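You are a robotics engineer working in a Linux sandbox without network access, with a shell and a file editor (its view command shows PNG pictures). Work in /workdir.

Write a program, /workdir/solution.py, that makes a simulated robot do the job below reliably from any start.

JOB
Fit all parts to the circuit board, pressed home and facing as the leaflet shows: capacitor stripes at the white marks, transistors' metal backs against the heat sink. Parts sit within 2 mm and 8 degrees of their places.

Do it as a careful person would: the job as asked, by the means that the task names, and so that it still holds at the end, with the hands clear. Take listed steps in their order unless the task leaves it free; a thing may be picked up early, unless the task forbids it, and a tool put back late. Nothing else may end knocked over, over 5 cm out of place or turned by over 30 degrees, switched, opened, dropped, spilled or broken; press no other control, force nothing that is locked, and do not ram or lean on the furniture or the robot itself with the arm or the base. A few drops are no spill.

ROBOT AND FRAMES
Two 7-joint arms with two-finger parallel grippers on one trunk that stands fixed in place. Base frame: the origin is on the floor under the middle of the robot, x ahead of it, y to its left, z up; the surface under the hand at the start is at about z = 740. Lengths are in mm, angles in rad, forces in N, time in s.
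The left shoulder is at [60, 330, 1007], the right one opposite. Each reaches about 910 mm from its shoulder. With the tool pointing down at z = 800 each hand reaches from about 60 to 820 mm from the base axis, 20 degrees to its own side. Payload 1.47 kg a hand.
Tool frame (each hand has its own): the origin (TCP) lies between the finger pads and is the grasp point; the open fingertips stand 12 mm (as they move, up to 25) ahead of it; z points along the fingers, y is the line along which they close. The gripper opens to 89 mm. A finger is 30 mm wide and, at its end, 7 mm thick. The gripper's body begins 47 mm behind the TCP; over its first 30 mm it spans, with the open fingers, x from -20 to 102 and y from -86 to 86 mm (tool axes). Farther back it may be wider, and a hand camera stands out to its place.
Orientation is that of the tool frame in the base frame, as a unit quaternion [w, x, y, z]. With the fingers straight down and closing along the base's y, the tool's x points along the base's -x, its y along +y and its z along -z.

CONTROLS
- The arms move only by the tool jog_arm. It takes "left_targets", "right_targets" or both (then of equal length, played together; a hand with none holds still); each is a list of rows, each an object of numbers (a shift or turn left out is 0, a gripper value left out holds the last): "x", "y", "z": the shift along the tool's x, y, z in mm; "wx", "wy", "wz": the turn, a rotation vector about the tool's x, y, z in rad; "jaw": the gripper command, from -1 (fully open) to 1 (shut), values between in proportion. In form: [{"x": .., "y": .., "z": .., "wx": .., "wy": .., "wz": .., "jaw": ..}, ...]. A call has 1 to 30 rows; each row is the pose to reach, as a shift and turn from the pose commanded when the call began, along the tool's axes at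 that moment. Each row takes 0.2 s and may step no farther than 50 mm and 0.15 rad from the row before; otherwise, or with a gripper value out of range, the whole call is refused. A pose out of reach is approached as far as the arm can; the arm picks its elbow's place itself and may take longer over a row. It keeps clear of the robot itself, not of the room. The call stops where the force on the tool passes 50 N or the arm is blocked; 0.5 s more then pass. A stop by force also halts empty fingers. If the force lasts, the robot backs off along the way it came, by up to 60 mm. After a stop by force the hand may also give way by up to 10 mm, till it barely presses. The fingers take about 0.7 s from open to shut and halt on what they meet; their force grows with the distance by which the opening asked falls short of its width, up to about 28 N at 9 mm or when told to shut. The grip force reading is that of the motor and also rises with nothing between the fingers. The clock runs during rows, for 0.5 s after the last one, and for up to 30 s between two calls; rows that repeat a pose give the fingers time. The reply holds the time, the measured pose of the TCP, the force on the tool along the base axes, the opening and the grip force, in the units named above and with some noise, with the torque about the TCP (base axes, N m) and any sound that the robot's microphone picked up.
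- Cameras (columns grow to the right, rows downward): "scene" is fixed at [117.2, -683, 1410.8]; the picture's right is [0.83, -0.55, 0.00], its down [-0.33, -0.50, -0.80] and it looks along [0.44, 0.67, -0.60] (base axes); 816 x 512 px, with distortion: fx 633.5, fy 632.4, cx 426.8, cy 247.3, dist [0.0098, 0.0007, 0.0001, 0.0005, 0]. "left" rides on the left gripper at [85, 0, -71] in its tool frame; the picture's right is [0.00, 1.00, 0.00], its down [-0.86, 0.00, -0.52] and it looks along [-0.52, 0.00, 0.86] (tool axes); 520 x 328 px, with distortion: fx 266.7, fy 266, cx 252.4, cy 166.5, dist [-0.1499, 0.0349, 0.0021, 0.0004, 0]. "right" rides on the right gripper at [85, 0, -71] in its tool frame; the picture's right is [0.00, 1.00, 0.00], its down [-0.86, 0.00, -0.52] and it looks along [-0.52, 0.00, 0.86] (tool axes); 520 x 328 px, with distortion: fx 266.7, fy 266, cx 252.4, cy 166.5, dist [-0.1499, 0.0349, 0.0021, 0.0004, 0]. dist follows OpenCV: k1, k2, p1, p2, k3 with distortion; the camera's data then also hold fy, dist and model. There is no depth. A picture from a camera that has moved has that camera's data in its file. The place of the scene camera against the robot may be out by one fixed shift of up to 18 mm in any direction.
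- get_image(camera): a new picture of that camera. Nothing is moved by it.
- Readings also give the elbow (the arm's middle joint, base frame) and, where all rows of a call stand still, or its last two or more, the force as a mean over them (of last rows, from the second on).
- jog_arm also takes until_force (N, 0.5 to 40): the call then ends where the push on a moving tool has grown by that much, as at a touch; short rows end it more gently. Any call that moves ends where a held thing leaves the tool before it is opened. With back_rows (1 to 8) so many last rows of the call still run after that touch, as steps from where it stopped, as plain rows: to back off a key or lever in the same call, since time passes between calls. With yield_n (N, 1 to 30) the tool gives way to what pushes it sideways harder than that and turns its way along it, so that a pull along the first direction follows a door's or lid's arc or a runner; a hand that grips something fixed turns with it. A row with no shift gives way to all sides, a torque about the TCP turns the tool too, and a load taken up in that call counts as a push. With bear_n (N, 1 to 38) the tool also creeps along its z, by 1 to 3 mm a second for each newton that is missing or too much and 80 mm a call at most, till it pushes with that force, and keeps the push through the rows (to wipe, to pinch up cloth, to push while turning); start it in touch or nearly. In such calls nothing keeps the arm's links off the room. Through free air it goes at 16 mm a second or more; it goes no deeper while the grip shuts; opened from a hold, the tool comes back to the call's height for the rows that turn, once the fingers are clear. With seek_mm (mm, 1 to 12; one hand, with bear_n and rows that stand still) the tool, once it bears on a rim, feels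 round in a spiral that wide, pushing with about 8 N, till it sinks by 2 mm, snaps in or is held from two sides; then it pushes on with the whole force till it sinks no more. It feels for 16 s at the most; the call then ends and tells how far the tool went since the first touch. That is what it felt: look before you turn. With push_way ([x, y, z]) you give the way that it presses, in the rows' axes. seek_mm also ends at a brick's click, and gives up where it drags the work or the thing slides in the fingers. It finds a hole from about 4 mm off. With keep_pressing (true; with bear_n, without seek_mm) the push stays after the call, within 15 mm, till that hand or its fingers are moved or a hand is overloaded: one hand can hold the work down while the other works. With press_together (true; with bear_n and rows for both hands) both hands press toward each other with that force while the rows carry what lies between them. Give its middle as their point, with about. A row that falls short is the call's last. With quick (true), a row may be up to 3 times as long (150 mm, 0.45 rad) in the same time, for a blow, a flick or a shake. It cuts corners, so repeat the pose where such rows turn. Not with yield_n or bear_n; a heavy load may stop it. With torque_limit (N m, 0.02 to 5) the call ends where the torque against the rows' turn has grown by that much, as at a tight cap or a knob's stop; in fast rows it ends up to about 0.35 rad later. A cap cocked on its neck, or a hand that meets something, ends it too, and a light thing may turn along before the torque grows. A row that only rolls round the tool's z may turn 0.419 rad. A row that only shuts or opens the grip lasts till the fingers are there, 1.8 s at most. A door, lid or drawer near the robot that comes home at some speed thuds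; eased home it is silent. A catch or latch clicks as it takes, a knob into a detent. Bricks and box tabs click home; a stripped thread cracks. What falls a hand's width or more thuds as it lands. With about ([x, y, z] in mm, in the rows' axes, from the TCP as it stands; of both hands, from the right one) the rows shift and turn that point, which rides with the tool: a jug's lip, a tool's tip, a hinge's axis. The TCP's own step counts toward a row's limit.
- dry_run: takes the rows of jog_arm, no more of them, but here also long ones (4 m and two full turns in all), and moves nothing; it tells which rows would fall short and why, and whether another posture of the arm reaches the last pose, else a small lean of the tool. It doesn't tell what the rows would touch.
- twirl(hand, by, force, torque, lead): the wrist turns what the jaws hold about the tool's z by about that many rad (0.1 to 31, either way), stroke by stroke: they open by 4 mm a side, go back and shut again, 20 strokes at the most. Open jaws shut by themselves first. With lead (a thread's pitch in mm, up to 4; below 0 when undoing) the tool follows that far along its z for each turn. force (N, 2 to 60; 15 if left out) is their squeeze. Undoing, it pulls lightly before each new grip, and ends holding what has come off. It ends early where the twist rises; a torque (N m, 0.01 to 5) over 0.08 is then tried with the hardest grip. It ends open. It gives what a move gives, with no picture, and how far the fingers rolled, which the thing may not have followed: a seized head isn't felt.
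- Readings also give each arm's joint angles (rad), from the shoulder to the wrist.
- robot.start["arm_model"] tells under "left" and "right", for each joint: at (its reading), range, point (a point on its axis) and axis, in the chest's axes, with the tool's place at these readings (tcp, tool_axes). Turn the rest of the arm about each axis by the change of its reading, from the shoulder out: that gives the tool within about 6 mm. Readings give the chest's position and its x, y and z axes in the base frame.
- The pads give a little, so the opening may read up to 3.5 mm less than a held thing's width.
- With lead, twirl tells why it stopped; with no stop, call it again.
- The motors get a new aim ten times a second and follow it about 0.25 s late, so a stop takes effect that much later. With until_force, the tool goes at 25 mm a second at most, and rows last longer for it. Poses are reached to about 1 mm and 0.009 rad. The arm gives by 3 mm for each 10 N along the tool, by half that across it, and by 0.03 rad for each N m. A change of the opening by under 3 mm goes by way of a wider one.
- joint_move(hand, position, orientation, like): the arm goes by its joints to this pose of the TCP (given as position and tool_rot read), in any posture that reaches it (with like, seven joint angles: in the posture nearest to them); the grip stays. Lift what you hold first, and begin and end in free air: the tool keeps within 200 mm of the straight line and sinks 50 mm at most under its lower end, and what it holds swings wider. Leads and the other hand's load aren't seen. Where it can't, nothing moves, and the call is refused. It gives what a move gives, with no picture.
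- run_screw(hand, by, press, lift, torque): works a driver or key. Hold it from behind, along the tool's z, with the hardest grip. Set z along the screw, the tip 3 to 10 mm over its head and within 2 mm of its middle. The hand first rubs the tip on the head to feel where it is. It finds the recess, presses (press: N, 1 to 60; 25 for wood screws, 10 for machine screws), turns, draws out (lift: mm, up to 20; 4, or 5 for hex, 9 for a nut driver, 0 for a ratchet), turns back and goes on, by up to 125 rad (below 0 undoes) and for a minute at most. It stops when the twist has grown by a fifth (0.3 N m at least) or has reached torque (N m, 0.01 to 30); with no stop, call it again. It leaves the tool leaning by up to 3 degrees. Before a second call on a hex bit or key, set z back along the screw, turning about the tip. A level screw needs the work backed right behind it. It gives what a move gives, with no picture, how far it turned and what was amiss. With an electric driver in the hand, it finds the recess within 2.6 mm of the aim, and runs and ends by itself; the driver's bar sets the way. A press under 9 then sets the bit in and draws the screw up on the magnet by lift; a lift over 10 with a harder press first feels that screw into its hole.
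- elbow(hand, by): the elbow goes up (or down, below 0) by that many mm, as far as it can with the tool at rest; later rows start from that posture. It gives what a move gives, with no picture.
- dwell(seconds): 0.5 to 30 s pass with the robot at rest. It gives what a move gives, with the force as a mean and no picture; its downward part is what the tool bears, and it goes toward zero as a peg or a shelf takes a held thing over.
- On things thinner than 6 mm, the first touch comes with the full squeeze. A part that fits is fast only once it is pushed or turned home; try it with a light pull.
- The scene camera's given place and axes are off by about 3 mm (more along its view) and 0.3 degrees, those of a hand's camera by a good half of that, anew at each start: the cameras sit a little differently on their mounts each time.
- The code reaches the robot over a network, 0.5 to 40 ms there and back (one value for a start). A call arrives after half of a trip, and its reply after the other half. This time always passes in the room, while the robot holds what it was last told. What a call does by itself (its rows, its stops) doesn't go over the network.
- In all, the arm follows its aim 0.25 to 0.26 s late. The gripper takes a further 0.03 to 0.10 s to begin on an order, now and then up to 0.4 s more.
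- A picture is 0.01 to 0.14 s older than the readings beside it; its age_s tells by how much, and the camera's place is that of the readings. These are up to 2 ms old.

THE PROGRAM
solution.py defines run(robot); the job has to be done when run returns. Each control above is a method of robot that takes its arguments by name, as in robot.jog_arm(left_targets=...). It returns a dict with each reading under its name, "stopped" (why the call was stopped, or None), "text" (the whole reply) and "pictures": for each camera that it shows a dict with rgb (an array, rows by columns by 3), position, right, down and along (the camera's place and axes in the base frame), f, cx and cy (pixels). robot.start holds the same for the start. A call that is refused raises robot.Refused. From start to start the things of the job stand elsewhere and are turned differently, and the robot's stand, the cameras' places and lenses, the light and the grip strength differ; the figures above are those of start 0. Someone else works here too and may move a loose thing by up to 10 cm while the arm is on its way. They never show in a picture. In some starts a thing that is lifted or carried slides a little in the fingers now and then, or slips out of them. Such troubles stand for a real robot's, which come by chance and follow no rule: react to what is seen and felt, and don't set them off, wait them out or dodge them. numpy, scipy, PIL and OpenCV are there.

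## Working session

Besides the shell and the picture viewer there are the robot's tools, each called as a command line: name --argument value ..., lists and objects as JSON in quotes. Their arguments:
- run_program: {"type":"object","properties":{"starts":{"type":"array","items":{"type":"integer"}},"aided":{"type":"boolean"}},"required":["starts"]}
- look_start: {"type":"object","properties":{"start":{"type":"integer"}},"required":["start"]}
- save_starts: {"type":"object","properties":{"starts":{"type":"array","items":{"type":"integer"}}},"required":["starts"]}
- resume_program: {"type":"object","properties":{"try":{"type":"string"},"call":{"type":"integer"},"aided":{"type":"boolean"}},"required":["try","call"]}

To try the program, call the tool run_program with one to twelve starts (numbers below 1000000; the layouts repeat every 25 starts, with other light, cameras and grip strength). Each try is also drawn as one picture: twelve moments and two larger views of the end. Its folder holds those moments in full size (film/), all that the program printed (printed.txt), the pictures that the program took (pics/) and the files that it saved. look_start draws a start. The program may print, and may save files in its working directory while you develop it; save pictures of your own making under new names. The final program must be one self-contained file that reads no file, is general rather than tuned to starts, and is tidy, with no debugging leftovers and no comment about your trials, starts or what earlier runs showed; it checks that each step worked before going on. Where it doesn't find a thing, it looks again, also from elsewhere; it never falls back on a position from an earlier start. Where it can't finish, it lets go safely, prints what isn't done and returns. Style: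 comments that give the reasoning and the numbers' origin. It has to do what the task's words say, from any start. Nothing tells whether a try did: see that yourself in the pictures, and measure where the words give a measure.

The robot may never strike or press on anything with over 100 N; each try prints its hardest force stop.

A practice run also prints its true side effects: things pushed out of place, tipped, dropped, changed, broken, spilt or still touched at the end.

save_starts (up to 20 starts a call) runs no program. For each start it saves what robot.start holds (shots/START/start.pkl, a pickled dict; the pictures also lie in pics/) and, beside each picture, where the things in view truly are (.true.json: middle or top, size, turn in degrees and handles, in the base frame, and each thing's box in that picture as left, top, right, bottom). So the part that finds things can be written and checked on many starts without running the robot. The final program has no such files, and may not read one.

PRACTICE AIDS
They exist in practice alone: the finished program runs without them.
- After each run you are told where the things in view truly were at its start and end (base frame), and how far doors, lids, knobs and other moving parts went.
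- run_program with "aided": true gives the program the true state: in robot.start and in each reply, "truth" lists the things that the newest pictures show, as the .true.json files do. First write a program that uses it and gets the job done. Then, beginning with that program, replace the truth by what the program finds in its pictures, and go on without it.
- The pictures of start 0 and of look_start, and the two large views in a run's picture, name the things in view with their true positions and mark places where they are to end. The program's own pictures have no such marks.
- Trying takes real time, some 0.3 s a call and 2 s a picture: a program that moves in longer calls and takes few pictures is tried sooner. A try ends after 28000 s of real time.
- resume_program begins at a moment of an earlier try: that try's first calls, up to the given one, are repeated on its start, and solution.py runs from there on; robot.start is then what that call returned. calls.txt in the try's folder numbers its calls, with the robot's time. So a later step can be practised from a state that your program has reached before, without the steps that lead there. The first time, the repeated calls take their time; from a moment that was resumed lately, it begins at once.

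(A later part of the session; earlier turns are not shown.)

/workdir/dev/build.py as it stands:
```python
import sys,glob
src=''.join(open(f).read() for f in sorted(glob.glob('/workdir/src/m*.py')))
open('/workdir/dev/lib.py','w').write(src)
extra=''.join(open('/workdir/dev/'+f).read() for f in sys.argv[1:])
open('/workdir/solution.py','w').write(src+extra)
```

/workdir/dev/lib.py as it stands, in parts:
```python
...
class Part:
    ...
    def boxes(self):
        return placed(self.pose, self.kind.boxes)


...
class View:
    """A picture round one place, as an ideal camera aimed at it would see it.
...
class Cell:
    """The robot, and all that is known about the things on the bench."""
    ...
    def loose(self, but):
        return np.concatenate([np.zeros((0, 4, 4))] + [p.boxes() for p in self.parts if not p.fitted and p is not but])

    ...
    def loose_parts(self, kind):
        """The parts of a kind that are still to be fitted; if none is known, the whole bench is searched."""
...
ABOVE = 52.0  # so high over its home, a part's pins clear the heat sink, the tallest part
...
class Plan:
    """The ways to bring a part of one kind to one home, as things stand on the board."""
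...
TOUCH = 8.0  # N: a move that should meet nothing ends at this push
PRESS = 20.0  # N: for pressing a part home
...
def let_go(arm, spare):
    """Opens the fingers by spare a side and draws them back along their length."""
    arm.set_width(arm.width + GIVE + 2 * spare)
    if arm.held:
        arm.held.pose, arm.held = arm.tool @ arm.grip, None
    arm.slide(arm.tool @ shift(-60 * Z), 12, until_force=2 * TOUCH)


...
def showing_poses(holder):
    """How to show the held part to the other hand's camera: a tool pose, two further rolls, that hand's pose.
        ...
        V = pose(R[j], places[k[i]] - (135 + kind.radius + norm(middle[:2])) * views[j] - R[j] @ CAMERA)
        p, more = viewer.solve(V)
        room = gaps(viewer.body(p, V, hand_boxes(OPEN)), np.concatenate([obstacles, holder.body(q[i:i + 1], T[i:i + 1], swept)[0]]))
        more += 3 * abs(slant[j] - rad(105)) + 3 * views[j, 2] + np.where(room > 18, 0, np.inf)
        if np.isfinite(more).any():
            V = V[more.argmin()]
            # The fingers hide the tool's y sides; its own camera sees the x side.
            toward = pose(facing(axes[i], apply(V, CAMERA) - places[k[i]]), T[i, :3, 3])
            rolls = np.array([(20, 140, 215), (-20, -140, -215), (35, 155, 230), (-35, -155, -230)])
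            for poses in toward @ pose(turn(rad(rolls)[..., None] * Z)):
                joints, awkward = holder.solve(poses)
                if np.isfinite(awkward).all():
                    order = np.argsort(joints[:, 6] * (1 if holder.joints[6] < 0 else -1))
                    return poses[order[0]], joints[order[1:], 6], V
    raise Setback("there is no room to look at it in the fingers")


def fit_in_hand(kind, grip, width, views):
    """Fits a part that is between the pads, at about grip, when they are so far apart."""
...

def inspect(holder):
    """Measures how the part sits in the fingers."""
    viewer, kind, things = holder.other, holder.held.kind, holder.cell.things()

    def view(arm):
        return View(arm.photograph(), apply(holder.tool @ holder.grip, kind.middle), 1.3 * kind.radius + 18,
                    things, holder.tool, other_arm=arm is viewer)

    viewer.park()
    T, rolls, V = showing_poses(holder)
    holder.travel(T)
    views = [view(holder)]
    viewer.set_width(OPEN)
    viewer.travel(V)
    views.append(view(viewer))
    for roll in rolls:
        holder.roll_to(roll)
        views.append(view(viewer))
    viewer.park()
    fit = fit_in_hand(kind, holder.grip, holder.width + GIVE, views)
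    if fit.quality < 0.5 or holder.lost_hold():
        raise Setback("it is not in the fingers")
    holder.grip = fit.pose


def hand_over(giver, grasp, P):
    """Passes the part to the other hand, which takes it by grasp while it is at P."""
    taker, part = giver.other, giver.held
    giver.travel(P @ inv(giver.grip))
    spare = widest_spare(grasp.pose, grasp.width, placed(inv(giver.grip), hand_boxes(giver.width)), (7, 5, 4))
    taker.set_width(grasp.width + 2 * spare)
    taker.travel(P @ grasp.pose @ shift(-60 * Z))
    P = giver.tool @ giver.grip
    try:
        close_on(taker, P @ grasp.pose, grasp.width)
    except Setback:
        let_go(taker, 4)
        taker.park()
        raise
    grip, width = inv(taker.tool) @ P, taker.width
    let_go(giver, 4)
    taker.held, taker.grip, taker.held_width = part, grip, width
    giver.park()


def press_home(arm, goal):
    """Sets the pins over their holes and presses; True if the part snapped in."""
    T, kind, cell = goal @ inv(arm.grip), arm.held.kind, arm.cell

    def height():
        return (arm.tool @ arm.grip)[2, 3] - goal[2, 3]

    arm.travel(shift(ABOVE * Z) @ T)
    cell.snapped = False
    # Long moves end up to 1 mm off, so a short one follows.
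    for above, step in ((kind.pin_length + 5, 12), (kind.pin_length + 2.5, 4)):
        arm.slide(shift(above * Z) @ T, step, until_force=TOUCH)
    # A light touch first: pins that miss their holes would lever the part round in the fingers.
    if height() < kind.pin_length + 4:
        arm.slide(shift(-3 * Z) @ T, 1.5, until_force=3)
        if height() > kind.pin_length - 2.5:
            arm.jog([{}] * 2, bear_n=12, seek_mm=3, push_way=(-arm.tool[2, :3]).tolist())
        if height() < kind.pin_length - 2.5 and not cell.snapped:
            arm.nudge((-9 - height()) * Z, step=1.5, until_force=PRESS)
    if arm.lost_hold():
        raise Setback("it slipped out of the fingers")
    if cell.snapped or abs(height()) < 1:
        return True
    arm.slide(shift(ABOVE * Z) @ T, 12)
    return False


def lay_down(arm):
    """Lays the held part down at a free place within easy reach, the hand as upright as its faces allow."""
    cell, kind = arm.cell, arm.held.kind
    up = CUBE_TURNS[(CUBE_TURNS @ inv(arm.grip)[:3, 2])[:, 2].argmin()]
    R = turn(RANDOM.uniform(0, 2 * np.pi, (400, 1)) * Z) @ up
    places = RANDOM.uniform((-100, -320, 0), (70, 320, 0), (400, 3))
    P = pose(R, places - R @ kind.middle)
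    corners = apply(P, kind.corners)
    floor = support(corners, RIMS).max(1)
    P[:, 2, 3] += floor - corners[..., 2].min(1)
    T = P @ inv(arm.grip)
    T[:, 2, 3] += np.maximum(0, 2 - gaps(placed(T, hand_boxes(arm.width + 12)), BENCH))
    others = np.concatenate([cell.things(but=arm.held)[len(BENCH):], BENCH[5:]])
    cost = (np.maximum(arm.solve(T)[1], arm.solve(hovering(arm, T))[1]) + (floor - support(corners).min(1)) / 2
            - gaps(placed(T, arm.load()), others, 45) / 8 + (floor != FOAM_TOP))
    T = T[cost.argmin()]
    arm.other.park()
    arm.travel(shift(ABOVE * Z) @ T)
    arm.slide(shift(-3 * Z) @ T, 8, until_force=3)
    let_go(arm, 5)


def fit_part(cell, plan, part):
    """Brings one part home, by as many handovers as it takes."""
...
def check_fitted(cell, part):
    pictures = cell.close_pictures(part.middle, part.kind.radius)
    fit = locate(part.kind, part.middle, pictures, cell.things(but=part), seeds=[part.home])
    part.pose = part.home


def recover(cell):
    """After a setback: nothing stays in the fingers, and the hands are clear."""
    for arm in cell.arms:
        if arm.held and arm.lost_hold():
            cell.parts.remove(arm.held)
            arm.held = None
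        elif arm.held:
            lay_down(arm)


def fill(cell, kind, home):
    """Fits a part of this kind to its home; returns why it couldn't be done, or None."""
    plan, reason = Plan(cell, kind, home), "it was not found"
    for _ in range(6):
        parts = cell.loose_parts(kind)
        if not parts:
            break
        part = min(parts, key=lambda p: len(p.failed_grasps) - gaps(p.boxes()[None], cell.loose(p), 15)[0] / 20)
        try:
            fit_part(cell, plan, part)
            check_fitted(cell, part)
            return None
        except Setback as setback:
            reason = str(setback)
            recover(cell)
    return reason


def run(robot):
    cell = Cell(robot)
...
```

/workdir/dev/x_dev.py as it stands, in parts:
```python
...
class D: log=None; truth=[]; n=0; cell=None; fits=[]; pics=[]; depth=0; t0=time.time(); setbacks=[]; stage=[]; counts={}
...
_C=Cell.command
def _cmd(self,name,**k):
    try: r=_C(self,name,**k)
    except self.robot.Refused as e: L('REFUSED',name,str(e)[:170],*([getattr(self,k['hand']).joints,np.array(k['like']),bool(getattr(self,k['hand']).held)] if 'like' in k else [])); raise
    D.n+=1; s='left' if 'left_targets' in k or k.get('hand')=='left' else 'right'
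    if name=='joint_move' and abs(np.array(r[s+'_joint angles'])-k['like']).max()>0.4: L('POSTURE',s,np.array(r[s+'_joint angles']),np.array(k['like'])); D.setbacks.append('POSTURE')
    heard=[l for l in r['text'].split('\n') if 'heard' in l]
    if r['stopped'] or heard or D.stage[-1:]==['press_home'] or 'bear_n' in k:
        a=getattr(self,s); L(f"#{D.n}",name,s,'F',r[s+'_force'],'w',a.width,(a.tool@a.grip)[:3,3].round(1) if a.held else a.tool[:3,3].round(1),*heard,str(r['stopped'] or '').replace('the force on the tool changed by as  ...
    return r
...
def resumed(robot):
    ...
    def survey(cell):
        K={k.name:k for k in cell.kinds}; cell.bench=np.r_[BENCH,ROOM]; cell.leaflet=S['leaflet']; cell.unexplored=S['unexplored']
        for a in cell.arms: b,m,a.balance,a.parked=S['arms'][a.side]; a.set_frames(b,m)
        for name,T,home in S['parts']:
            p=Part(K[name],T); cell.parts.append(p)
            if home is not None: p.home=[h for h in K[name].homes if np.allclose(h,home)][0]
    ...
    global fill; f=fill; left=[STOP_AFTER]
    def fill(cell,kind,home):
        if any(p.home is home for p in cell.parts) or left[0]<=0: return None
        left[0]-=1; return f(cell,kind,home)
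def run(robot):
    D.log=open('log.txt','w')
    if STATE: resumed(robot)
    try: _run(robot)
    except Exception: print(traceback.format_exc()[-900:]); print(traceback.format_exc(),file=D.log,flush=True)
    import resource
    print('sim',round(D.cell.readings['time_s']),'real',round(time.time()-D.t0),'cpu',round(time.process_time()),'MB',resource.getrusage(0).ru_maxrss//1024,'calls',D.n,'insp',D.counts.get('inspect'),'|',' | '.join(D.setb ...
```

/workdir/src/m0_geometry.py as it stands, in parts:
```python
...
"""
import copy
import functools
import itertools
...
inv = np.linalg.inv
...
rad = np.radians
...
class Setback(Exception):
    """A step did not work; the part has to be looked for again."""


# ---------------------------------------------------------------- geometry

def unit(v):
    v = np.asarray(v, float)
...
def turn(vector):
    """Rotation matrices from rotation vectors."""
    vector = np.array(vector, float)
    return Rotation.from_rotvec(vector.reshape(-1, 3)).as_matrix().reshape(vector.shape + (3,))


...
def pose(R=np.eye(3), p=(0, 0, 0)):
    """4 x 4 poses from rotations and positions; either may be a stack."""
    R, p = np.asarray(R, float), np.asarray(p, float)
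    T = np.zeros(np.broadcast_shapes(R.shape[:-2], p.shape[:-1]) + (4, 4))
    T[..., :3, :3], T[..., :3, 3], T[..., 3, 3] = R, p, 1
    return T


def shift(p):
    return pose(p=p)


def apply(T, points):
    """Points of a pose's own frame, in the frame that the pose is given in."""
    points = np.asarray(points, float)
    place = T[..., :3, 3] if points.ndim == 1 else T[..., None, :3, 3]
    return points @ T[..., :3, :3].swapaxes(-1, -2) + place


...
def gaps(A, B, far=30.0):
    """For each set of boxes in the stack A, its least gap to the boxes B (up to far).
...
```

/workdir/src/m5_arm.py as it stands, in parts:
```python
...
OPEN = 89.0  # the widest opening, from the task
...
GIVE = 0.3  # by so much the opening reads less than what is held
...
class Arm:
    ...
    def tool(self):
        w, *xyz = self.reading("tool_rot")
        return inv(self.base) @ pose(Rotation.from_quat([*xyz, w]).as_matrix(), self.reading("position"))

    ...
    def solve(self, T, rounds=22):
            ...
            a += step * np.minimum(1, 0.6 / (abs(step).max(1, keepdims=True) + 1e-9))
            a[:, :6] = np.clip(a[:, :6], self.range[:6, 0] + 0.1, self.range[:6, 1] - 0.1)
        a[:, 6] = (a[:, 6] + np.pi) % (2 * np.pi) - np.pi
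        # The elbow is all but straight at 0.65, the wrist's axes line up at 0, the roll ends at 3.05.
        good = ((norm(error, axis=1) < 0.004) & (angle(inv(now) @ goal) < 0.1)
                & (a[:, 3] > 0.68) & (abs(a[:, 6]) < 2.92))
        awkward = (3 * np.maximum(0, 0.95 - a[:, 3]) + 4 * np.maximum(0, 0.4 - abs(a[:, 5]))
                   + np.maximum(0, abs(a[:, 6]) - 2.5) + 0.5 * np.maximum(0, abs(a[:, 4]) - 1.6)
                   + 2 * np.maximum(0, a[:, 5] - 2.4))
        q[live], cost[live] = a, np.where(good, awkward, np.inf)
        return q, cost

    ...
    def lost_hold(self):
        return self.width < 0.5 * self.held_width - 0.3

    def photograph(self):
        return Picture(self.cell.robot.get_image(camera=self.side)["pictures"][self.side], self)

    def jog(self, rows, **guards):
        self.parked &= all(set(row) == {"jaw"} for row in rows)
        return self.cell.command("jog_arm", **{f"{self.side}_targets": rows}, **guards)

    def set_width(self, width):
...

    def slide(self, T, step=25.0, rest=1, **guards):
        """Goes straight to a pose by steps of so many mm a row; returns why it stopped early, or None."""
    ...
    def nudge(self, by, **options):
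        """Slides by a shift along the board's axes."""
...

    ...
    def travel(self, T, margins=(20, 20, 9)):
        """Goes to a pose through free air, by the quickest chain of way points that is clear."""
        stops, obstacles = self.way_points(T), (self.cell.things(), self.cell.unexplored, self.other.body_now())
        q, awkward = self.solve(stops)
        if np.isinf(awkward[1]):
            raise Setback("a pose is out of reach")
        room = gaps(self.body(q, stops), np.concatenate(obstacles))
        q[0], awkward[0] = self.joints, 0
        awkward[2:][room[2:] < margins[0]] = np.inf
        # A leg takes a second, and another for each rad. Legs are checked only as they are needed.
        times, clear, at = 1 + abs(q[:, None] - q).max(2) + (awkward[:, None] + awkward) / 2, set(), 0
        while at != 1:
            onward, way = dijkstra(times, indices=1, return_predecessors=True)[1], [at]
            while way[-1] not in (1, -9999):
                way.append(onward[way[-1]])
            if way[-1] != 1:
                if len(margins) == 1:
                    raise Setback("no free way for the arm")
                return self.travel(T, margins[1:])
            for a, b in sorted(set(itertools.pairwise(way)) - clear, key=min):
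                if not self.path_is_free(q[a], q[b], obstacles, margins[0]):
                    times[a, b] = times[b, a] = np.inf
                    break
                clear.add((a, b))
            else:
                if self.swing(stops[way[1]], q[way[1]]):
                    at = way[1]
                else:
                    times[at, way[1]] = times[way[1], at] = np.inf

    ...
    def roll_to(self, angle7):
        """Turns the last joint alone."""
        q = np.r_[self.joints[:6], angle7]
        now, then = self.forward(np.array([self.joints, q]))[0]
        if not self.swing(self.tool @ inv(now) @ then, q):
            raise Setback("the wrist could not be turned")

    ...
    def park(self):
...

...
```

View /tmp/o.png

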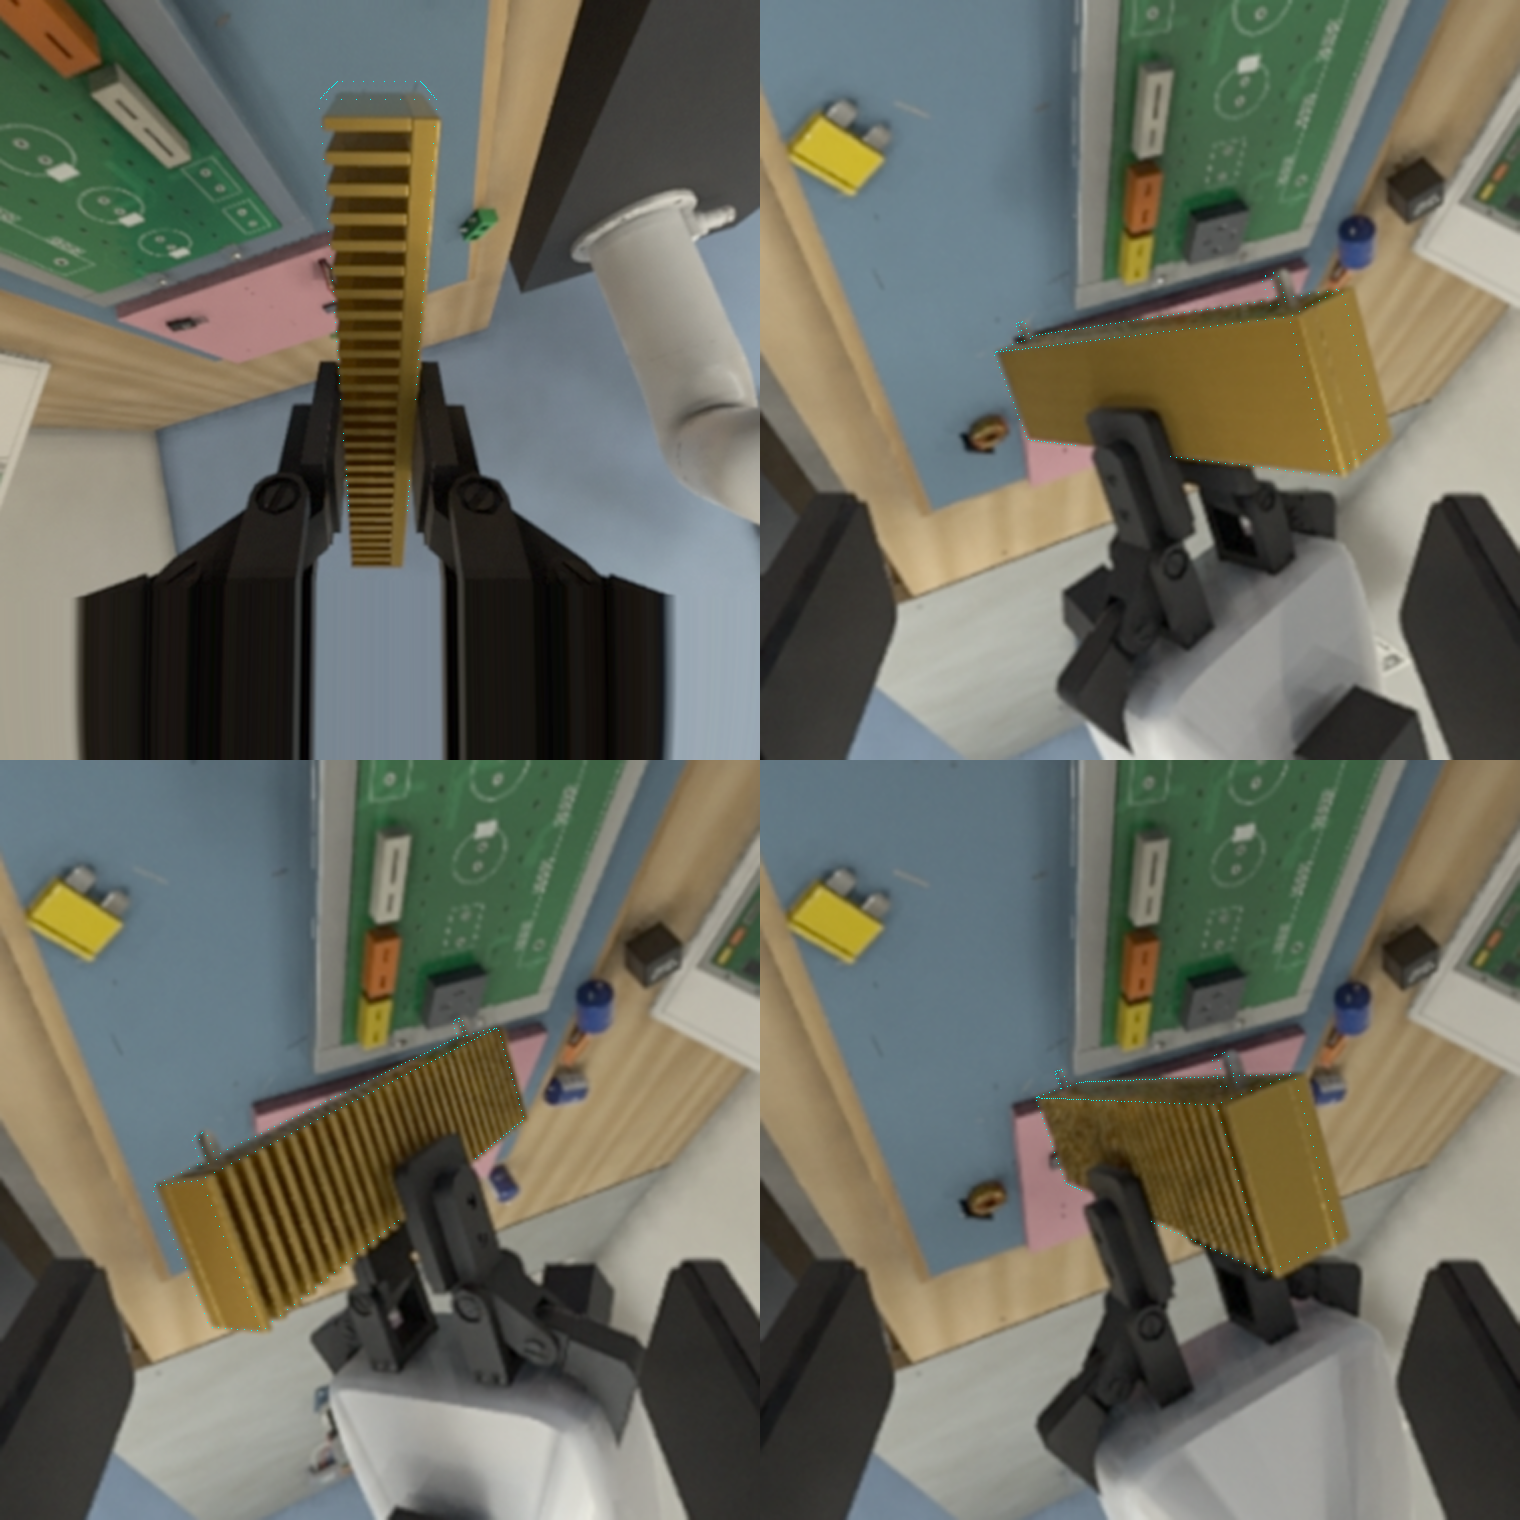

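```bash
cd /workdir; tail -1 runs/012_start18/calls.txt; python3 - <<'EOF'
def sub(f,*pairs):
    s=open(f).read()
    for a,b in pairs:
        assert s.count(a)==1,(f,a,s.count(a))
        s=s.replace(a,b)
    open(f,'w').write(s)
open('dev/ed.py','w').write('''def sub(f,*pairs):
    f=__import__('glob').glob('/workdir/src/'+f+'*.py')[0] if f[0]=='m' else '/workdir/dev/'+f
    s=open(f).read()
    for a,b in pairs:
        assert s.count(a)==1,(f,a,s.count(a))
        s=s.replace(a,b)
    open(f,'w').write(s)
def between(f,start,end,new):
    f=__import__('glob').glob('/workdir/src/'+f+'*.py')[0] if f[0]=='m' else '/workdir/dev/'+f
    s=open(f).read(); a=s.index(start); b=s.index(end,a) if end else len(s)
    open(f,'w').write(s[:a]+new+s[b:])
''')
import sys; sys.path.insert(0,'dev')
from ed import *
sub('m0',('''    """A step did not work; the part has to be looked for again."""
''','''    """A step did not work; the part has to be looked for again."""


class NoWay(Setback):
    """An arm can't get to a pose. Nothing was touched, so another pose may be tried."""
'''),("import copy\n","import contextlib\nimport copy\n"))
sub('m5',('raise Setback("a pose is out of reach")','raise NoWay("a pose is out of reach")'),
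 ('raise Setback("no free way for the arm")','raise NoWay("no free way for the arm")'),
 ('raise Setback("the wrist could not be turned")','raise NoWay("the wrist could not be turned")'),
 ("+ 2 * np.maximum(0, a[:, 5] - 2.4))","+ 2 * np.maximum(0, a[:, 5] - 2.4) + 4 * np.maximum(0, a[:, 3] - 2.7))"),
 ("        awkward[2:][room[2:] < margins[0]] = np.inf\n","        awkward[2:][room[2:] < margins[0]] = np.inf\n        if self.held:  # beyond the bench's edge, a part that slips would fall to the floor\n            awkward += 4 * (stops[:, 0, 3] < -180)\n"))
sub('m8',("""            rolls = np.array([(20, 140, 215), (-20, -140, -215), (35, 155, 230), (-35, -155, -230)])
            for poses in toward @ pose(turn(rad(rolls)[..., None] * Z)):""",
"""            rolls = np.array([(20, 140, 215), (35, 155, 230)]) + 55 * (kind.radius > 50)  # the heat sink: broadside
            for poses in toward @ pose(turn(rad(np.r_[rolls, -rolls])[..., None] * Z)):"""),
 ('raise Setback("there is no room to look at it in the fingers")','raise NoWay("there is no room to look at it in the fingers")'))
between('m8','def inspect(holder)','def hand_over','''def show(holder):
    """Views of the held part: one from the holder's own camera, and three from the other hand's."""
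    viewer, kind, things = holder.other, holder.held.kind, holder.cell.things()

    def view(arm):
        return View(arm.photograph(), apply(holder.tool @ holder.grip, kind.middle), 1.3 * kind.radius + 18,
                    things, holder.tool, other_arm=arm is viewer)

    viewer.park()
    T, rolls, V = showing_poses(holder)
    holder.travel(T)
    views = [view(holder)]
    viewer.set_width(OPEN)
    viewer.travel(V)
    views.append(view(viewer))
    for roll in rolls:
        holder.roll_to(roll)
        views.append(view(viewer))
    viewer.park()
    return views


def insist(action, *arguments):
    """Tries a move that picks its poses at random, till it finds a way."""
    for _ in range(3):
        with contextlib.suppress(NoWay):
            return action(*arguments)
    return action(*arguments)


def inspect(holder):
    """Measures how the part sits in the fingers."""
    views = insist(show, holder)
    fit = fit_in_hand(holder.held.kind, holder.grip, holder.width + GIVE, views)
    if fit.quality < 0.5 or holder.lost_hold():
        raise Setback("it is not in the fingers")
    holder.grip = fit.pose


''')
between('m8','def press_home','def lay_down','''def press_home(arm, goal):
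    """Sets the pins over their holes and presses; True if the part is then fast."""
    T, kind, cell = goal @ inv(arm.grip), arm.held.kind, arm.cell

    def height():
        return (arm.tool @ arm.grip)[2, 3] - goal[2, 3]

    arm.travel(shift(ABOVE * Z) @ T)
    cell.snapped = False
    # Long moves end up to 1 mm off, so a short one follows.
    for above, step in ((kind.pin_length + 5, 12), (kind.pin_length + 2.5, 4)):
        arm.slide(shift(above * Z) @ T, step, until_force=TOUCH)
    # A light touch first: pins that miss their holes would lever the part round in the fingers.
    if height() < kind.pin_length + 4:
        arm.slide(shift(-3 * Z) @ T, 1.5, until_force=3)
        if height() > kind.pin_length - 2.5 and not cell.snapped:
            arm.jog([{}] * 2, bear_n=12, seek_mm=4, push_way=(-arm.tool[2, :3]).tolist())
        for force in (PRESS, 1.5 * PRESS):
            if height() < kind.pin_length - 2.5 and not cell.snapped:
                arm.nudge(-force / 2 * Z, step=1.5, until_force=force)
    # Where no snap was heard, a light pull tells.
    fast = cell.snapped or height() < 2 and bool(arm.nudge(4 * Z, step=0.7, until_force=3))
    if arm.lost_hold():
        raise Setback("it slipped out of the fingers")
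    if not fast:
        arm.slide(shift(ABOVE * Z) @ T, 12)
    return fast


''')
sub('m8',("        elif arm.held:\n            lay_down(arm)\n","""        elif arm.held:
            with contextlib.suppress(Setback):
                insist(lay_down, arm)
            if arm.held:  # straight down, then
                arm.nudge(-300 * Z, until_force=3)
                let_go(arm, 5)
"""))
between('m8','def run(robot)',None,'''def run(robot):
    cell = Cell(robot)
    try:
        cell.survey()
    except Setback as setback:
        print(f"Nothing was fitted: {setback}.")
        return
    for kind in cell.kinds:
        for home in kind.homes:
            reason = fill(cell, kind, home)
            if reason:
                print(f"Not fitted: the {kind.name}; {reason}.")
    for arm in cell.arms:
        with contextlib.suppress(Setback):
            arm.park()
''')
between('m8','def fill(cell','def run','''def fill(cell, kind, home):
    """Fits a part of this kind to its home; returns why it couldn't be done, or None."""
    plan, reason = Plan(cell, kind, home), None
    for _ in range(6):
        try:
            parts = cell.loose_parts(kind)
            if not parts:
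                return "it was not found"
            part = min(parts, key=lambda p: len(p.failed_grasps) - gaps(p.boxes()[None], cell.loose(p), 15)[0] / 20)
            fit_part(cell, plan, part)
            check_fitted(cell, part)
            return None
        except Setback as setback:
            reason = str(setback)
            recover(cell)
    return reason


''')
EOF
export OMP_NUM_THREADS=1 OPENBLAS_NUM_THREADS=1; python3 dev/build.py x_dev.py; cd dev; time python3 t_mock.py all 1 2 3 7 9 18 24
```

```text
392 761.8 s get_image
18: sim 1266 calls 592 cpu 62 | 
2: sim 1199 calls 567 cpu 59 | 
24: sim 1197 calls 564 cpu 63 | 
3: sim 1245 calls 581 cpu 57 | 
7: sim 1279 calls 601 cpu 59 | 
9: sim 1226 calls 577 cpu 57 | choke : it can't be brought home as it is held
real	3m7.390s
user	6m0.819s
sys	0m1.828s
```

```bash
cd /workdir/dev; python3 - <<'EOF'
from ed import *
sub('x_dev.py',("def _cmd(self,name,**k):\n","LIMIT=2300\ndef _cmd(self,name,**k):\n    if self.readings['time_s']>LIMIT: raise RuntimeError('too long')\n"))
EOF
cd ..; python3 dev/build.py x_dev.py
```

```text
(no output)
```

run_program --starts '[1,14,17,8,18,22]' --aided true

```text
start 1: the program ran to its end; ended at 2234 s after 1152 calls; force stops 0; side effects: none; picture: runs/016_start1/film.png
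truly, at the start (base frame, mm): power transistor middle [640.0, 236.0, 771.0], turned -90.0 degrees; power transistor middle [640.0, 188.0, 771.0], turned -90.0 degrees; power transistor middle [640.0, 140.0, 771.0], turned 90.0 degrees; power transistor middle [640.0, 92.0, 771.0], turned -90.0 degrees; heat sink middle [813.0, 139.0, 750.0], turned -90.0 degrees; capacitor middle [705.0, -279.0, 776.0], turned -90.0 degrees; capacitor middle [705.0, -339.0, 776.0], turned 0.0 degrees; capacitor middle [748.0, -496.0, 752.0], turned 179.0 degrees; choke coil middle [522.0, -338.0, 766.0], turned 108.0 degrees; relay middle [765.0, -348.0, 768.0], turned -18.0 degrees; screw terminal middle [546.0, 32.0, 758.0], turned -111.0 degrees; screw terminal middle [471.0, 202.0, 758.0], turned -17.0 degrees; logic card middle [574.0, 96.0, 772.0], turned -90.0 degrees; orange blade fuse middle [756.0, -238.0, 755.0], turned 87.0 degrees; yellow blade fuse middle [501.0, -31.0, 755.0], turned -47.0 degrees
truly, at the end (base frame, mm): power transistor middle [684.0, -35.0, 778.0], turned -90.0 degrees; power transistor middle [684.0, -71.0, 778.0], turned -90.0 degrees; power transistor middle [684.0, -106.0, 778.0], turned -90.0 degrees; power transistor middle [619.0, -382.0, 765.0], turned -51.0 degrees; heat sink middle [855.0, 108.0, 750.0], turned -94.0 degrees; capacitor middle [643.0, -10.0, 783.0], turned -90.0 degrees; capacitor middle [644.0, -89.0, 783.0], turned -90.0 degrees; capacitor middle [643.0, -49.0, 783.0], turned -90.0 degrees; choke coil middle [644.0, -129.0, 781.0], turned 90.0 degrees; relay middle [644.0, -171.0, 788.0], turned -90.0 degrees; screw terminal middle [593.0, -5.0, 776.0], turned -90.0 degrees; screw terminal middle [593.0, -41.0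, 776.0], turned -90.0 degrees; logic card middle [709.0, 118.0, 766.0], turned -45.0 degrees; orange blade fuse middle [596.0, -133.0, 787.0], turned 90.0 degrees; yellow blade fuse middle [596.0, -172.0, 787.0], turned 90.0 degrees
Not fitted: the transistor; it is not where it was seen.
Not fitted: the heat sink; the fingers did not close on it as they should.
Not fitted: the logic card; it was moved.
sim 2234 real 3836 cpu 359 MB 350 calls 1151 insp 25 | transistor2@286 look_at: it is not where it was seen | transistor2@308 look_at: it is not where it was seen | transistor4@496 look_at: it is not where it was seen | transistor4@512 look_at: it is not where it was seen | transistor4@526 look_at: it is not where it was seen | transistor4@547 close_on: the fingers did not close on it as they should | transistor4@563 look_at: it is not where it was seen | transistor4@580 look_at: it is not where it was seen | heat sink1@617 close_on: the fingers did not close on it as they should | heat sink1@652 close_on: the fingers did not close on it as they should | heat sink1@669 best_pick: no hand can get at it | heat sink1@697 close_on: the fingers did not close on it as they should | heat sink1@732 close_on: the fingers did not close on it as they should | heat sink1@770 close_on: the fingers did not close on it as they should | POSTURE | capacitor3

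start 14: the program ran to its end; ended at 2303 s after 1210 calls; force stops 0; side effects: none; picture: runs/016_start14/film.png
truly, at the start (base frame, mm): power transistor middle [540.0, 236.0, 771.0], turned -90.0 degrees; power transistor middle [540.0, 188.0, 771.0], turned -90.0 degrees; power transistor middle [540.0, 140.0, 771.0], turned 90.0 degrees; power transistor middle [540.0, 92.0, 771.0], turned -90.0 degrees; heat sink middle [697.0, 149.0, 751.0], turned -90.0 degrees; capacitor middle [658.0, -288.0, 763.0], turned 17.0 degrees; capacitor middle [605.0, -339.0, 776.0], turned 0.0 degrees; capacitor middle [607.0, -508.0, 753.0], turned 125.0 degrees; choke coil middle [690.0, -406.0, 754.0], turned 132.0 degrees; relay middle [385.0, -207.0, 768.0], turned 33.0 degrees; screw terminal middle [362.0, 25.0, 758.0], turned 128.0 degrees; screw terminal middle [401.0, -105.0, 758.0], turned -102.0 degrees; logic card middle [474.0, 96.0, 772.0], turned -90.0 degrees; orange blade fuse middle [394.0, -381.0, 755.0], turned 23.0 degrees; yellow blade fuse middle [657.0, -188.0, 755.0], turned 44.0 degrees; circuit board fixture middle [545.0, -89.0, 766.0], turned -90.0 degrees
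truly, at the end (base frame, mm): power transistor middle [584.0, -71.0, 778.0], turned -90.0 degrees; power transistor middle [584.0, -107.0, 778.0], turned 90.0 degrees; power transistor middle [584.0, -35.0, 778.0], turned -90.0 degrees; power transistor middle [584.0, -143.0, 778.0], turned -90.0 degrees; heat sink middle [597.0, -89.0, 785.0], turned -90.0 degrees; capacitor middle [543.0, -9.0, 783.0], turned -90.0 degrees; capacitor middle [543.0, -89.0, 783.0], turned -90.0 degrees; capacitor middle [543.0, -49.0, 783.0], turned -90.0 degrees; choke coil middle [543.0, -129.0, 781.0], turned 90.0 degrees; relay middle [543.0, -171.0, 788.0], turned -90.0 degrees; screw terminal middle [493.0, -41.0, 776.0], turned -90.0 degrees; screw terminal middle [493.0, -5.0, 776.0], turned -90.0 degrees; logic card middle [544.0, -320.0, 766.0], turned -113.0 degrees; orange blade fuse middle [495.0, -133.0, 787.0], turned -90.0 degrees; yellow blade fuse middle [495.0, -172.0, 787.0], turned 90.0 degrees
~^^^^^^^^^^^^^^^
  File "solution.py", line 2074, in w
    try: r=f(*a,**k)
           ~^^^^^^^^
  File "solution.py", line 1440, in overview
    return arm.photograph_from(poses, joints)
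           ~~~~~~~~~~~~~~~~~~~^^^^^^^^^^^^^^^
  File "solution.py", line 1352, in photograph_from
    self.travel(poses[k])
    ~~~~~~~~~~~^^^^^^^^^^
  File "solution.py", line 1279, in travel
    if self.swing(stops[way[1]], q[way[1]]):
       ~~~~~~~~~~^^^^^^^^^^^^^^^^^^^^^^^^^^
  File "solution.py", line 1298, in swing
    reply = self.cell.command("joint_move", hand=self.side, position=goal[:3, 3].tolist(),
                              orientation=[float(c) for c in (w, *xyz)], like=way[k].tolist())
  File "solution.py", line 2129, in _cmd
    if self.readings['time_s']>LIMIT: raise RuntimeError('too long')
                                      ^^^^^^^^^^^^^^^^^^^^^^^^^^^^^^
RuntimeError: too long

sim 2303 real 4128 cpu 344 MB 385 calls 1210 insp 31 | transistor2@275 look_at: it is not where it was seen | transistor4@525 inspect: it is not in the fingers | relay1@1088 look_at: it is not where it was seen | logic card1@2013 close_on: the fingers did not close on it as they should | logic card1@2128 close_on: the fingers did not close on it as they should | logic card1@2155 look_at: it is not where it was seen

start 17: the program ran to its end; ended at 2040 s after 1069 calls; force stops 1, the hardest at 50 N; side effects: none; picture: runs/016_start17/film.png
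truly, at the start (base frame, mm): power transistor middle [540.0, 286.0, 771.0], turned -90.0 degrees; power transistor middle [540.0, 238.0, 771.0], turned -90.0 degrees; power transistor middle [540.0, 190.0, 771.0], turned 90.0 degrees; power transistor middle [540.0, 142.0, 771.0], turned -90.0 degrees; heat sink middle [610.0, 211.0, 778.0], turned -90.0 degrees; capacitor middle [605.0, -229.0, 776.0], turned -90.0 degrees; capacitor middle [714.0, -306.0, 759.0], turned -108.0 degrees; capacitor middle [650.0, -456.0, 753.0], turned -144.0 degrees; choke coil middle [397.0, -353.0, 759.0], turned 146.0 degrees; relay middle [661.0, -233.0, 768.0], turned 2.0 degrees; screw terminal middle [384.0, 70.0, 758.0], turned -31.0 degrees; screw terminal middle [379.0, 171.0, 758.0], turned -13.0 degrees; logic card middle [474.0, 146.0, 772.0], turned -90.0 degrees; orange blade fuse middle [703.0, -364.0, 744.0], turned -3.0 degrees; yellow blade fuse middle [365.0, -152.0, 755.0], turned -52.0 degrees; circuit board fixture middle [545.0, -39.0, 766.0], turned -90.0 degrees
truly, at the end (base frame, mm): power transistor middle [583.0, -93.0, 778.0], turned 90.0 degrees; power transistor middle [584.0, -58.0, 778.0], turned 90.0 degrees; power transistor middle [584.0, 14.0, 779.0], turned -90.0 degrees; power transistor middle [584.0, -21.0, 778.0], turned 90.0 degrees; heat sink middle [597.0, -39.0, 786.0], turned -90.0 degrees; capacitor middle [543.0, 1.0, 783.0], turned -90.0 degrees; capacitor middle [543.0, 41.0, 783.0], turned -90.0 degrees; capacitor middle [543.0, -39.0, 783.0], turned -90.0 degrees; choke coil middle [543.0, -79.0, 781.0], turned -90.0 degrees; relay middle [543.0, -121.0, 789.0], turned -91.0 degrees; screw terminal middle [493.0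, 9.0, 776.0], turned -90.0 degrees; screw terminal middle [493.0, 46.0, 776.0], turned -90.0 degrees; logic card middle [478.0, -340.0, 766.0], turned 24.0 degrees; orange blade fuse middle [495.0, -82.0, 787.0], turned 90.0 degrees; yellow blade fuse middle [495.0, -121.0, 786.0], turned 90.0 degrees
Not fitted: the logic card; it is not where it was seen.
sim 2040 real 3548 cpu 307 MB 403 calls 1069 insp 25 | orange fuse1@1415 close_on: the fingers did not close on it as they should | logic card1@1615 close_on: the fingers did not close on it as they should | logic card1@1642 look_at: it is not where it was seen | logic card1@1862 close_on: the fingers did not close on it as they should | logic card1@1892 look_at: it is not where it was seen | logic card1@2010 inspect: it is not in the fingers | logic card1@2030 look_at: it is not where it was seen

start 8: the program ran to its end; ended at 1704 s after 939 calls; force stops 0; side effects: none; picture: runs/016_start8/film.png
truly, at the start (base frame, mm): power transistor middle [440.0, 286.0, 771.0], turned -90.0 degrees; power transistor middle [440.0, 238.0, 771.0], turned -90.0 degrees; power transistor middle [440.0, 190.0, 771.0], turned 90.0 degrees; power transistor middle [440.0, 142.0, 771.0], turned -90.0 degrees; heat sink middle [528.0, 270.0, 778.0], turned 138.0 degrees; capacitor middle [621.0, -193.0, 753.0], turned 86.0 degrees; capacitor middle [597.0, -322.0, 753.0], turned -174.0 degrees; capacitor middle [629.0, -365.0, 753.0], turned -145.0 degrees; choke coil middle [300.0, -100.0, 759.0], turned 45.0 degrees; relay middle [260.0, -192.0, 768.0], turned 22.0 degrees; screw terminal middle [297.0, 143.0, 758.0], turned 136.0 degrees; screw terminal middle [557.0, 142.0, 758.0],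 turned 71.0 degrees; logic card middle [374.0, 146.0, 772.0], turned -90.0 degrees; orange blade fuse middle [552.0, -202.0, 760.0], turned 103.0 degrees; yellow blade fuse middle [337.0, 10.0, 755.0], turned -123.0 degrees; circuit board fixture middle [445.0, -39.0, 766.0], turned -90.0 degrees
truly, at the end (base frame, mm): power transistor middle [484.0, -93.0, 778.0], turned -90.0 degrees; power transistor middle [484.0, -57.0, 778.0], turned -90.0 degrees; heat sink middle [497.0, -39.0, 785.0], turned -90.0 degrees; capacitor middle [443.0, 1.0, 783.0], turned -90.0 degrees; capacitor middle [443.0, -38.0, 783.0], turned -90.0 degrees; choke coil middle [443.0, -79.0, 781.0], turned 90.0 degrees; relay middle [443.0, -121.0, 788.0], turned -90.0 degrees; screw terminal middle [393.0, 9.0, 776.0], turned -90.0 degrees; screw terminal middle [393.0, 45.0, 776.0], turned -90.0 degrees; logic card middle [395.0, -36.0, 788.0], turned -90.0 degrees; orange blade fuse middle [395.0, -84.0, 787.0], turned 90.0 degrees; yellow blade fuse middle [395.0, -122.0, 786.0], turned 90.0 degrees; circuit board fixture middle [445.0, -39.0, 766.0], turned -90.0 degrees
sim 1704 real 3017 cpu 224 MB 408 calls 937 insp 24 | transistor1@152 inspect: it is not in the fingers | transistor4@427 best_pick: no hand can get at it | transistor4@438 look_at: it is not where it was seen

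start 18: the program ran to its end; ended at 2273 s after 1451 calls; force stops 0; side effects: none; picture: runs/016_start18/film.png
truly, at the start (base frame, mm): power transistor middle [440.0, 286.0, 771.0], turned -90.0 degrees; power transistor middle [440.0, 238.0, 771.0], turned -90.0 degrees; power transistor middle [440.0, 190.0, 771.0], turned 90.0 degrees; power transistor middle [440.0, 142.0, 771.0], turned -90.0 degrees; heat sink middle [604.0, 173.0, 763.0], turned 90.0 degrees; capacitor middle [572.0, -177.0, 764.0], turned -157.0 degrees; capacitor middle [596.0, -293.0, 752.0], turned -104.0 degrees; capacitor middle [570.0, -426.0, 759.0], turned 19.0 degrees; choke coil middle [302.0, -284.0, 759.0], turned -41.0 degrees; relay middle [607.0, -146.0, 757.0], turned 27.0 degrees; screw terminal middle [249.0, 171.0, 758.0], turned 55.0 degrees; screw terminal middle [416.0, 357.0, 747.0], turned -29.0 degrees; logic card middle [374.0, 146.0, 772.0], turned -90.0 degrees; orange blade fuse middle [589.0, -232.0, 751.0], turned 7.0 degrees; yellow blade fuse middle [271.0, -41.0, 755.0], turned -52.0 degrees; circuit board fixture middle [445.0, -39.0, 766.0], turned -90.0 degrees
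truly, at the end (base frame, mm): power transistor middle [484.0, -21.0, 778.0], turned 90.0 degrees; power transistor middle [484.0, 15.0, 778.0], turned -90.0 degrees; power transistor middle [426.0, 68.0, 772.0], turned 1.0 degrees; power transistor middle [484.0, -57.0, 778.0], turned -90.0 degrees; heat sink middle [497.0, -39.0, 785.0], turned -90.0 degrees; capacitor middle [452.0, 50.0, 787.0], turned -85.0 degrees; capacitor middle [443.0, -40.0, 783.0], turned -90.0 degrees; capacitor middle [443.0, 1.0, 783.0], turned -90.0 degrees; choke coil middle [302.0, -283.0, 759.0], turned -41.0 degrees; relay middle [444.0, -121.0, 789.0], turned -90.0 degrees; screw terminal middle [393.0, 9.0, 777.0], turned -90.0 degrees; screw terminal middle [393.0, 45.0, 776.0], turned -90.0 degrees; logic card middle [395.0, -37.0, 788.0], turned -90.0 degrees; orange blade fuse middle [395.0, -83.0, 787.0], turned 90.0 degrees; yellow blade fuse middle [395.0, -122.0, 787.0], turned -90.0 degrees; circuit board fixture middle [445.0, -39.0, 766.0], turned -90.0 degrees
Not fitted: the transistor; it was not found.
Not fitted: the choke; no free way for the arm.
sim 2273 real 4019 cpu 325 MB 398 calls 1272 insp 28 | transistor4@366 inspect: the arm was stopped on its way: stopped (left hand): the held thing left the tool; the commanded pose is now the measured one | capacitor1@736 inspect: the arm was stopped on its way: stopped (right hand): the held thing left the tool; the commanded pose is now the measured one | POSTURE | choke1@1232 pick_up: no free way for the arm | choke1@1268 pick_up: no free way for the arm | choke1@1316 pick_up: no free way for the arm | choke1@1356 pick_up: no free way for the arm | choke1@1424 pick_up: no free way for the arm | POSTURE | choke1@1471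 pick_up: no free way for the arm | yellow fuse1@1778 inspect: it is not in the fingers | POSTURE | orange fuse1@2058 press_home: the arm was stopped on its way: stopped (left hand): the held thing left the tool; the commanded pose is now the measured one

start 22: the program ran to its end; ended at 2302 s after 1288 calls; force stops 0; side effects: pcb yellow fuse is still touched; picture: runs/016_start22/film.png
truly, at the start (base frame, mm): power transistor middle [690.0, 386.0, 771.0], turned -90.0 degrees; power transistor middle [690.0, 338.0, 771.0], turned -90.0 degrees; power transistor middle [690.0, 290.0, 771.0], turned 90.0 degrees; power transistor middle [690.0, 242.0, 771.0], turned -90.0 degrees; heat sink middle [760.0, 311.0, 778.0], turned -90.0 degrees; capacitor middle [755.0, -129.0, 776.0], turned -90.0 degrees; capacitor middle [755.0, -189.0, 776.0], turned 0.0 degrees; capacitor middle [773.0, -318.0, 753.0], turned 11.0 degrees; choke coil middle [594.0, -331.0, 748.0], turned 167.0 degrees; relay middle [803.0, -121.0, 769.0], turned 105.0 degrees; screw terminal middle [524.0, 287.0, 758.0], turned -136.0 degrees; screw terminal middle [533.0, 349.0, 758.0], turned -134.0 degrees; logic card middle [624.0, 246.0, 772.0], turned -90.0 degrees; orange blade fuse middle [824.0, -306.0, 752.0], turned -22.0 degrees; yellow blade fuse middle [567.0, 134.0, 755.0], turned -102.0 degrees; controller job board middle [660.0, 61.0, 751.0], turned -90.0 degrees
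truly, at the end (base frame, mm): power transistor middle [734.0, 115.0, 778.0], turned 90.0 degrees; power transistor middle [734.0, 7.0, 778.0], turned -90.0 degrees; power transistor middle [734.0, 43.0, 778.0], turned -90.0 degrees; power transistor middle [734.0, 79.0, 778.0], turned -90.0 degrees; heat sink middle [747.0, 61.0, 785.0], turned -90.0 degrees; capacitor middle [693.0, 141.0, 783.0], turned -90.0 degrees; capacitor middle [693.0, 61.0, 783.0], turned -90.0 degrees; capacitor middle [693.0, 101.0, 783.0], turned -90.0 degrees; choke coil middle [693.0, 21.0, 781.0], turned 90.0 degrees; relay middle [693.0, -22.0, 789.0], turned -90.0 degrees; screw terminal middle [643.0, 109.0, 776.0], turned -90.0 degrees; screw terminal middle [643.0, 145.0, 776.0], turned -90.0 degrees; logic card middle [624.0, 246.0, 772.0], turned -90.0 degrees; orange blade fuse middle [824.0, -307.0, 752.0], turned -21.0 degrees; yellow blade fuse middle [658.0, -137.0, 859.0], turned -144.0 degrees; circuit board fixture middle [695.0, 61.0, 766.0], turned -90.0 degrees
solution.py:965: RuntimeWarning: divide by zero encountered in divide
  weight = (1 < depth) * (depth < view.nearest.ravel()[at] + 3) * np.minimum(1, 330 / abs(depth)) ** 3
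  elif press_home(arm, plan.home @ part.kind.ways[costs.argmin()]):
         ~~~~~~~~~~^^^^^^^^^^^^^^^^^^^^^^^^^^^^^^^^^^^^^^^^^^^^^^^^^
  File "solution.py", line 2074, in w
    try: r=f(*a,**k)
           ~^^^^^^^^
  File "solution.py", line 1929, in press_home
    arm.travel(shift(ABOVE * Z) @ T)
    ~~~~~~~~~~^^^^^^^^^^^^^^^^^^^^^^
  File "solution.py", line 1279, in travel
    if self.swing(stops[way[1]], q[way[1]]):
       ~~~~~~~~~~^^^^^^^^^^^^^^^^^^^^^^^^^^
  File "solution.py", line 1298, in swing
    reply = self.cell.command("joint_move", hand=self.side, position=goal[:3, 3].tolist(),
                              orientation=[float(c) for c in (w, *xyz)], like=way[k].tolist())
  File "solution.py", line 2129, in _cmd
    if self.readings['time_s']>LIMIT: raise RuntimeError('too long')
                                      ^^^^^^^^^^^^^^^^^^^^^^^^^^^^^^
RuntimeError: too long

sim 2302 real 3864 cpu 463 MB 455 calls 1285 insp 26 | heat sink1@476 hand_over: the arm was stopped on its way: stopped (right hand): the held thing left the tool; the commanded pose is now the measured one | capacitor1@863 pick_up: it could not be lifted | capacitor2@974 pick_up: it could not be lifted | POSTURE | capacitor2@975 overview: the arm was stopped on its way: stopped (right hand): the held thing left the tool; the commanded pose is now the measured one | POSTURE | relay1@1298 inspect: the arm was stopped on its way: stopped (left hand): the held thing left the tool; the commanded pose is now the measured one | relay1@1448 pick_up: it could not be lifted | relay1@1602 inspect: the arm was stopped on its way: stopped (right hand): the held thing left the tool; the commanded pose is now the measured one | choke1@1831 pick_up: it could not be lifted
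```

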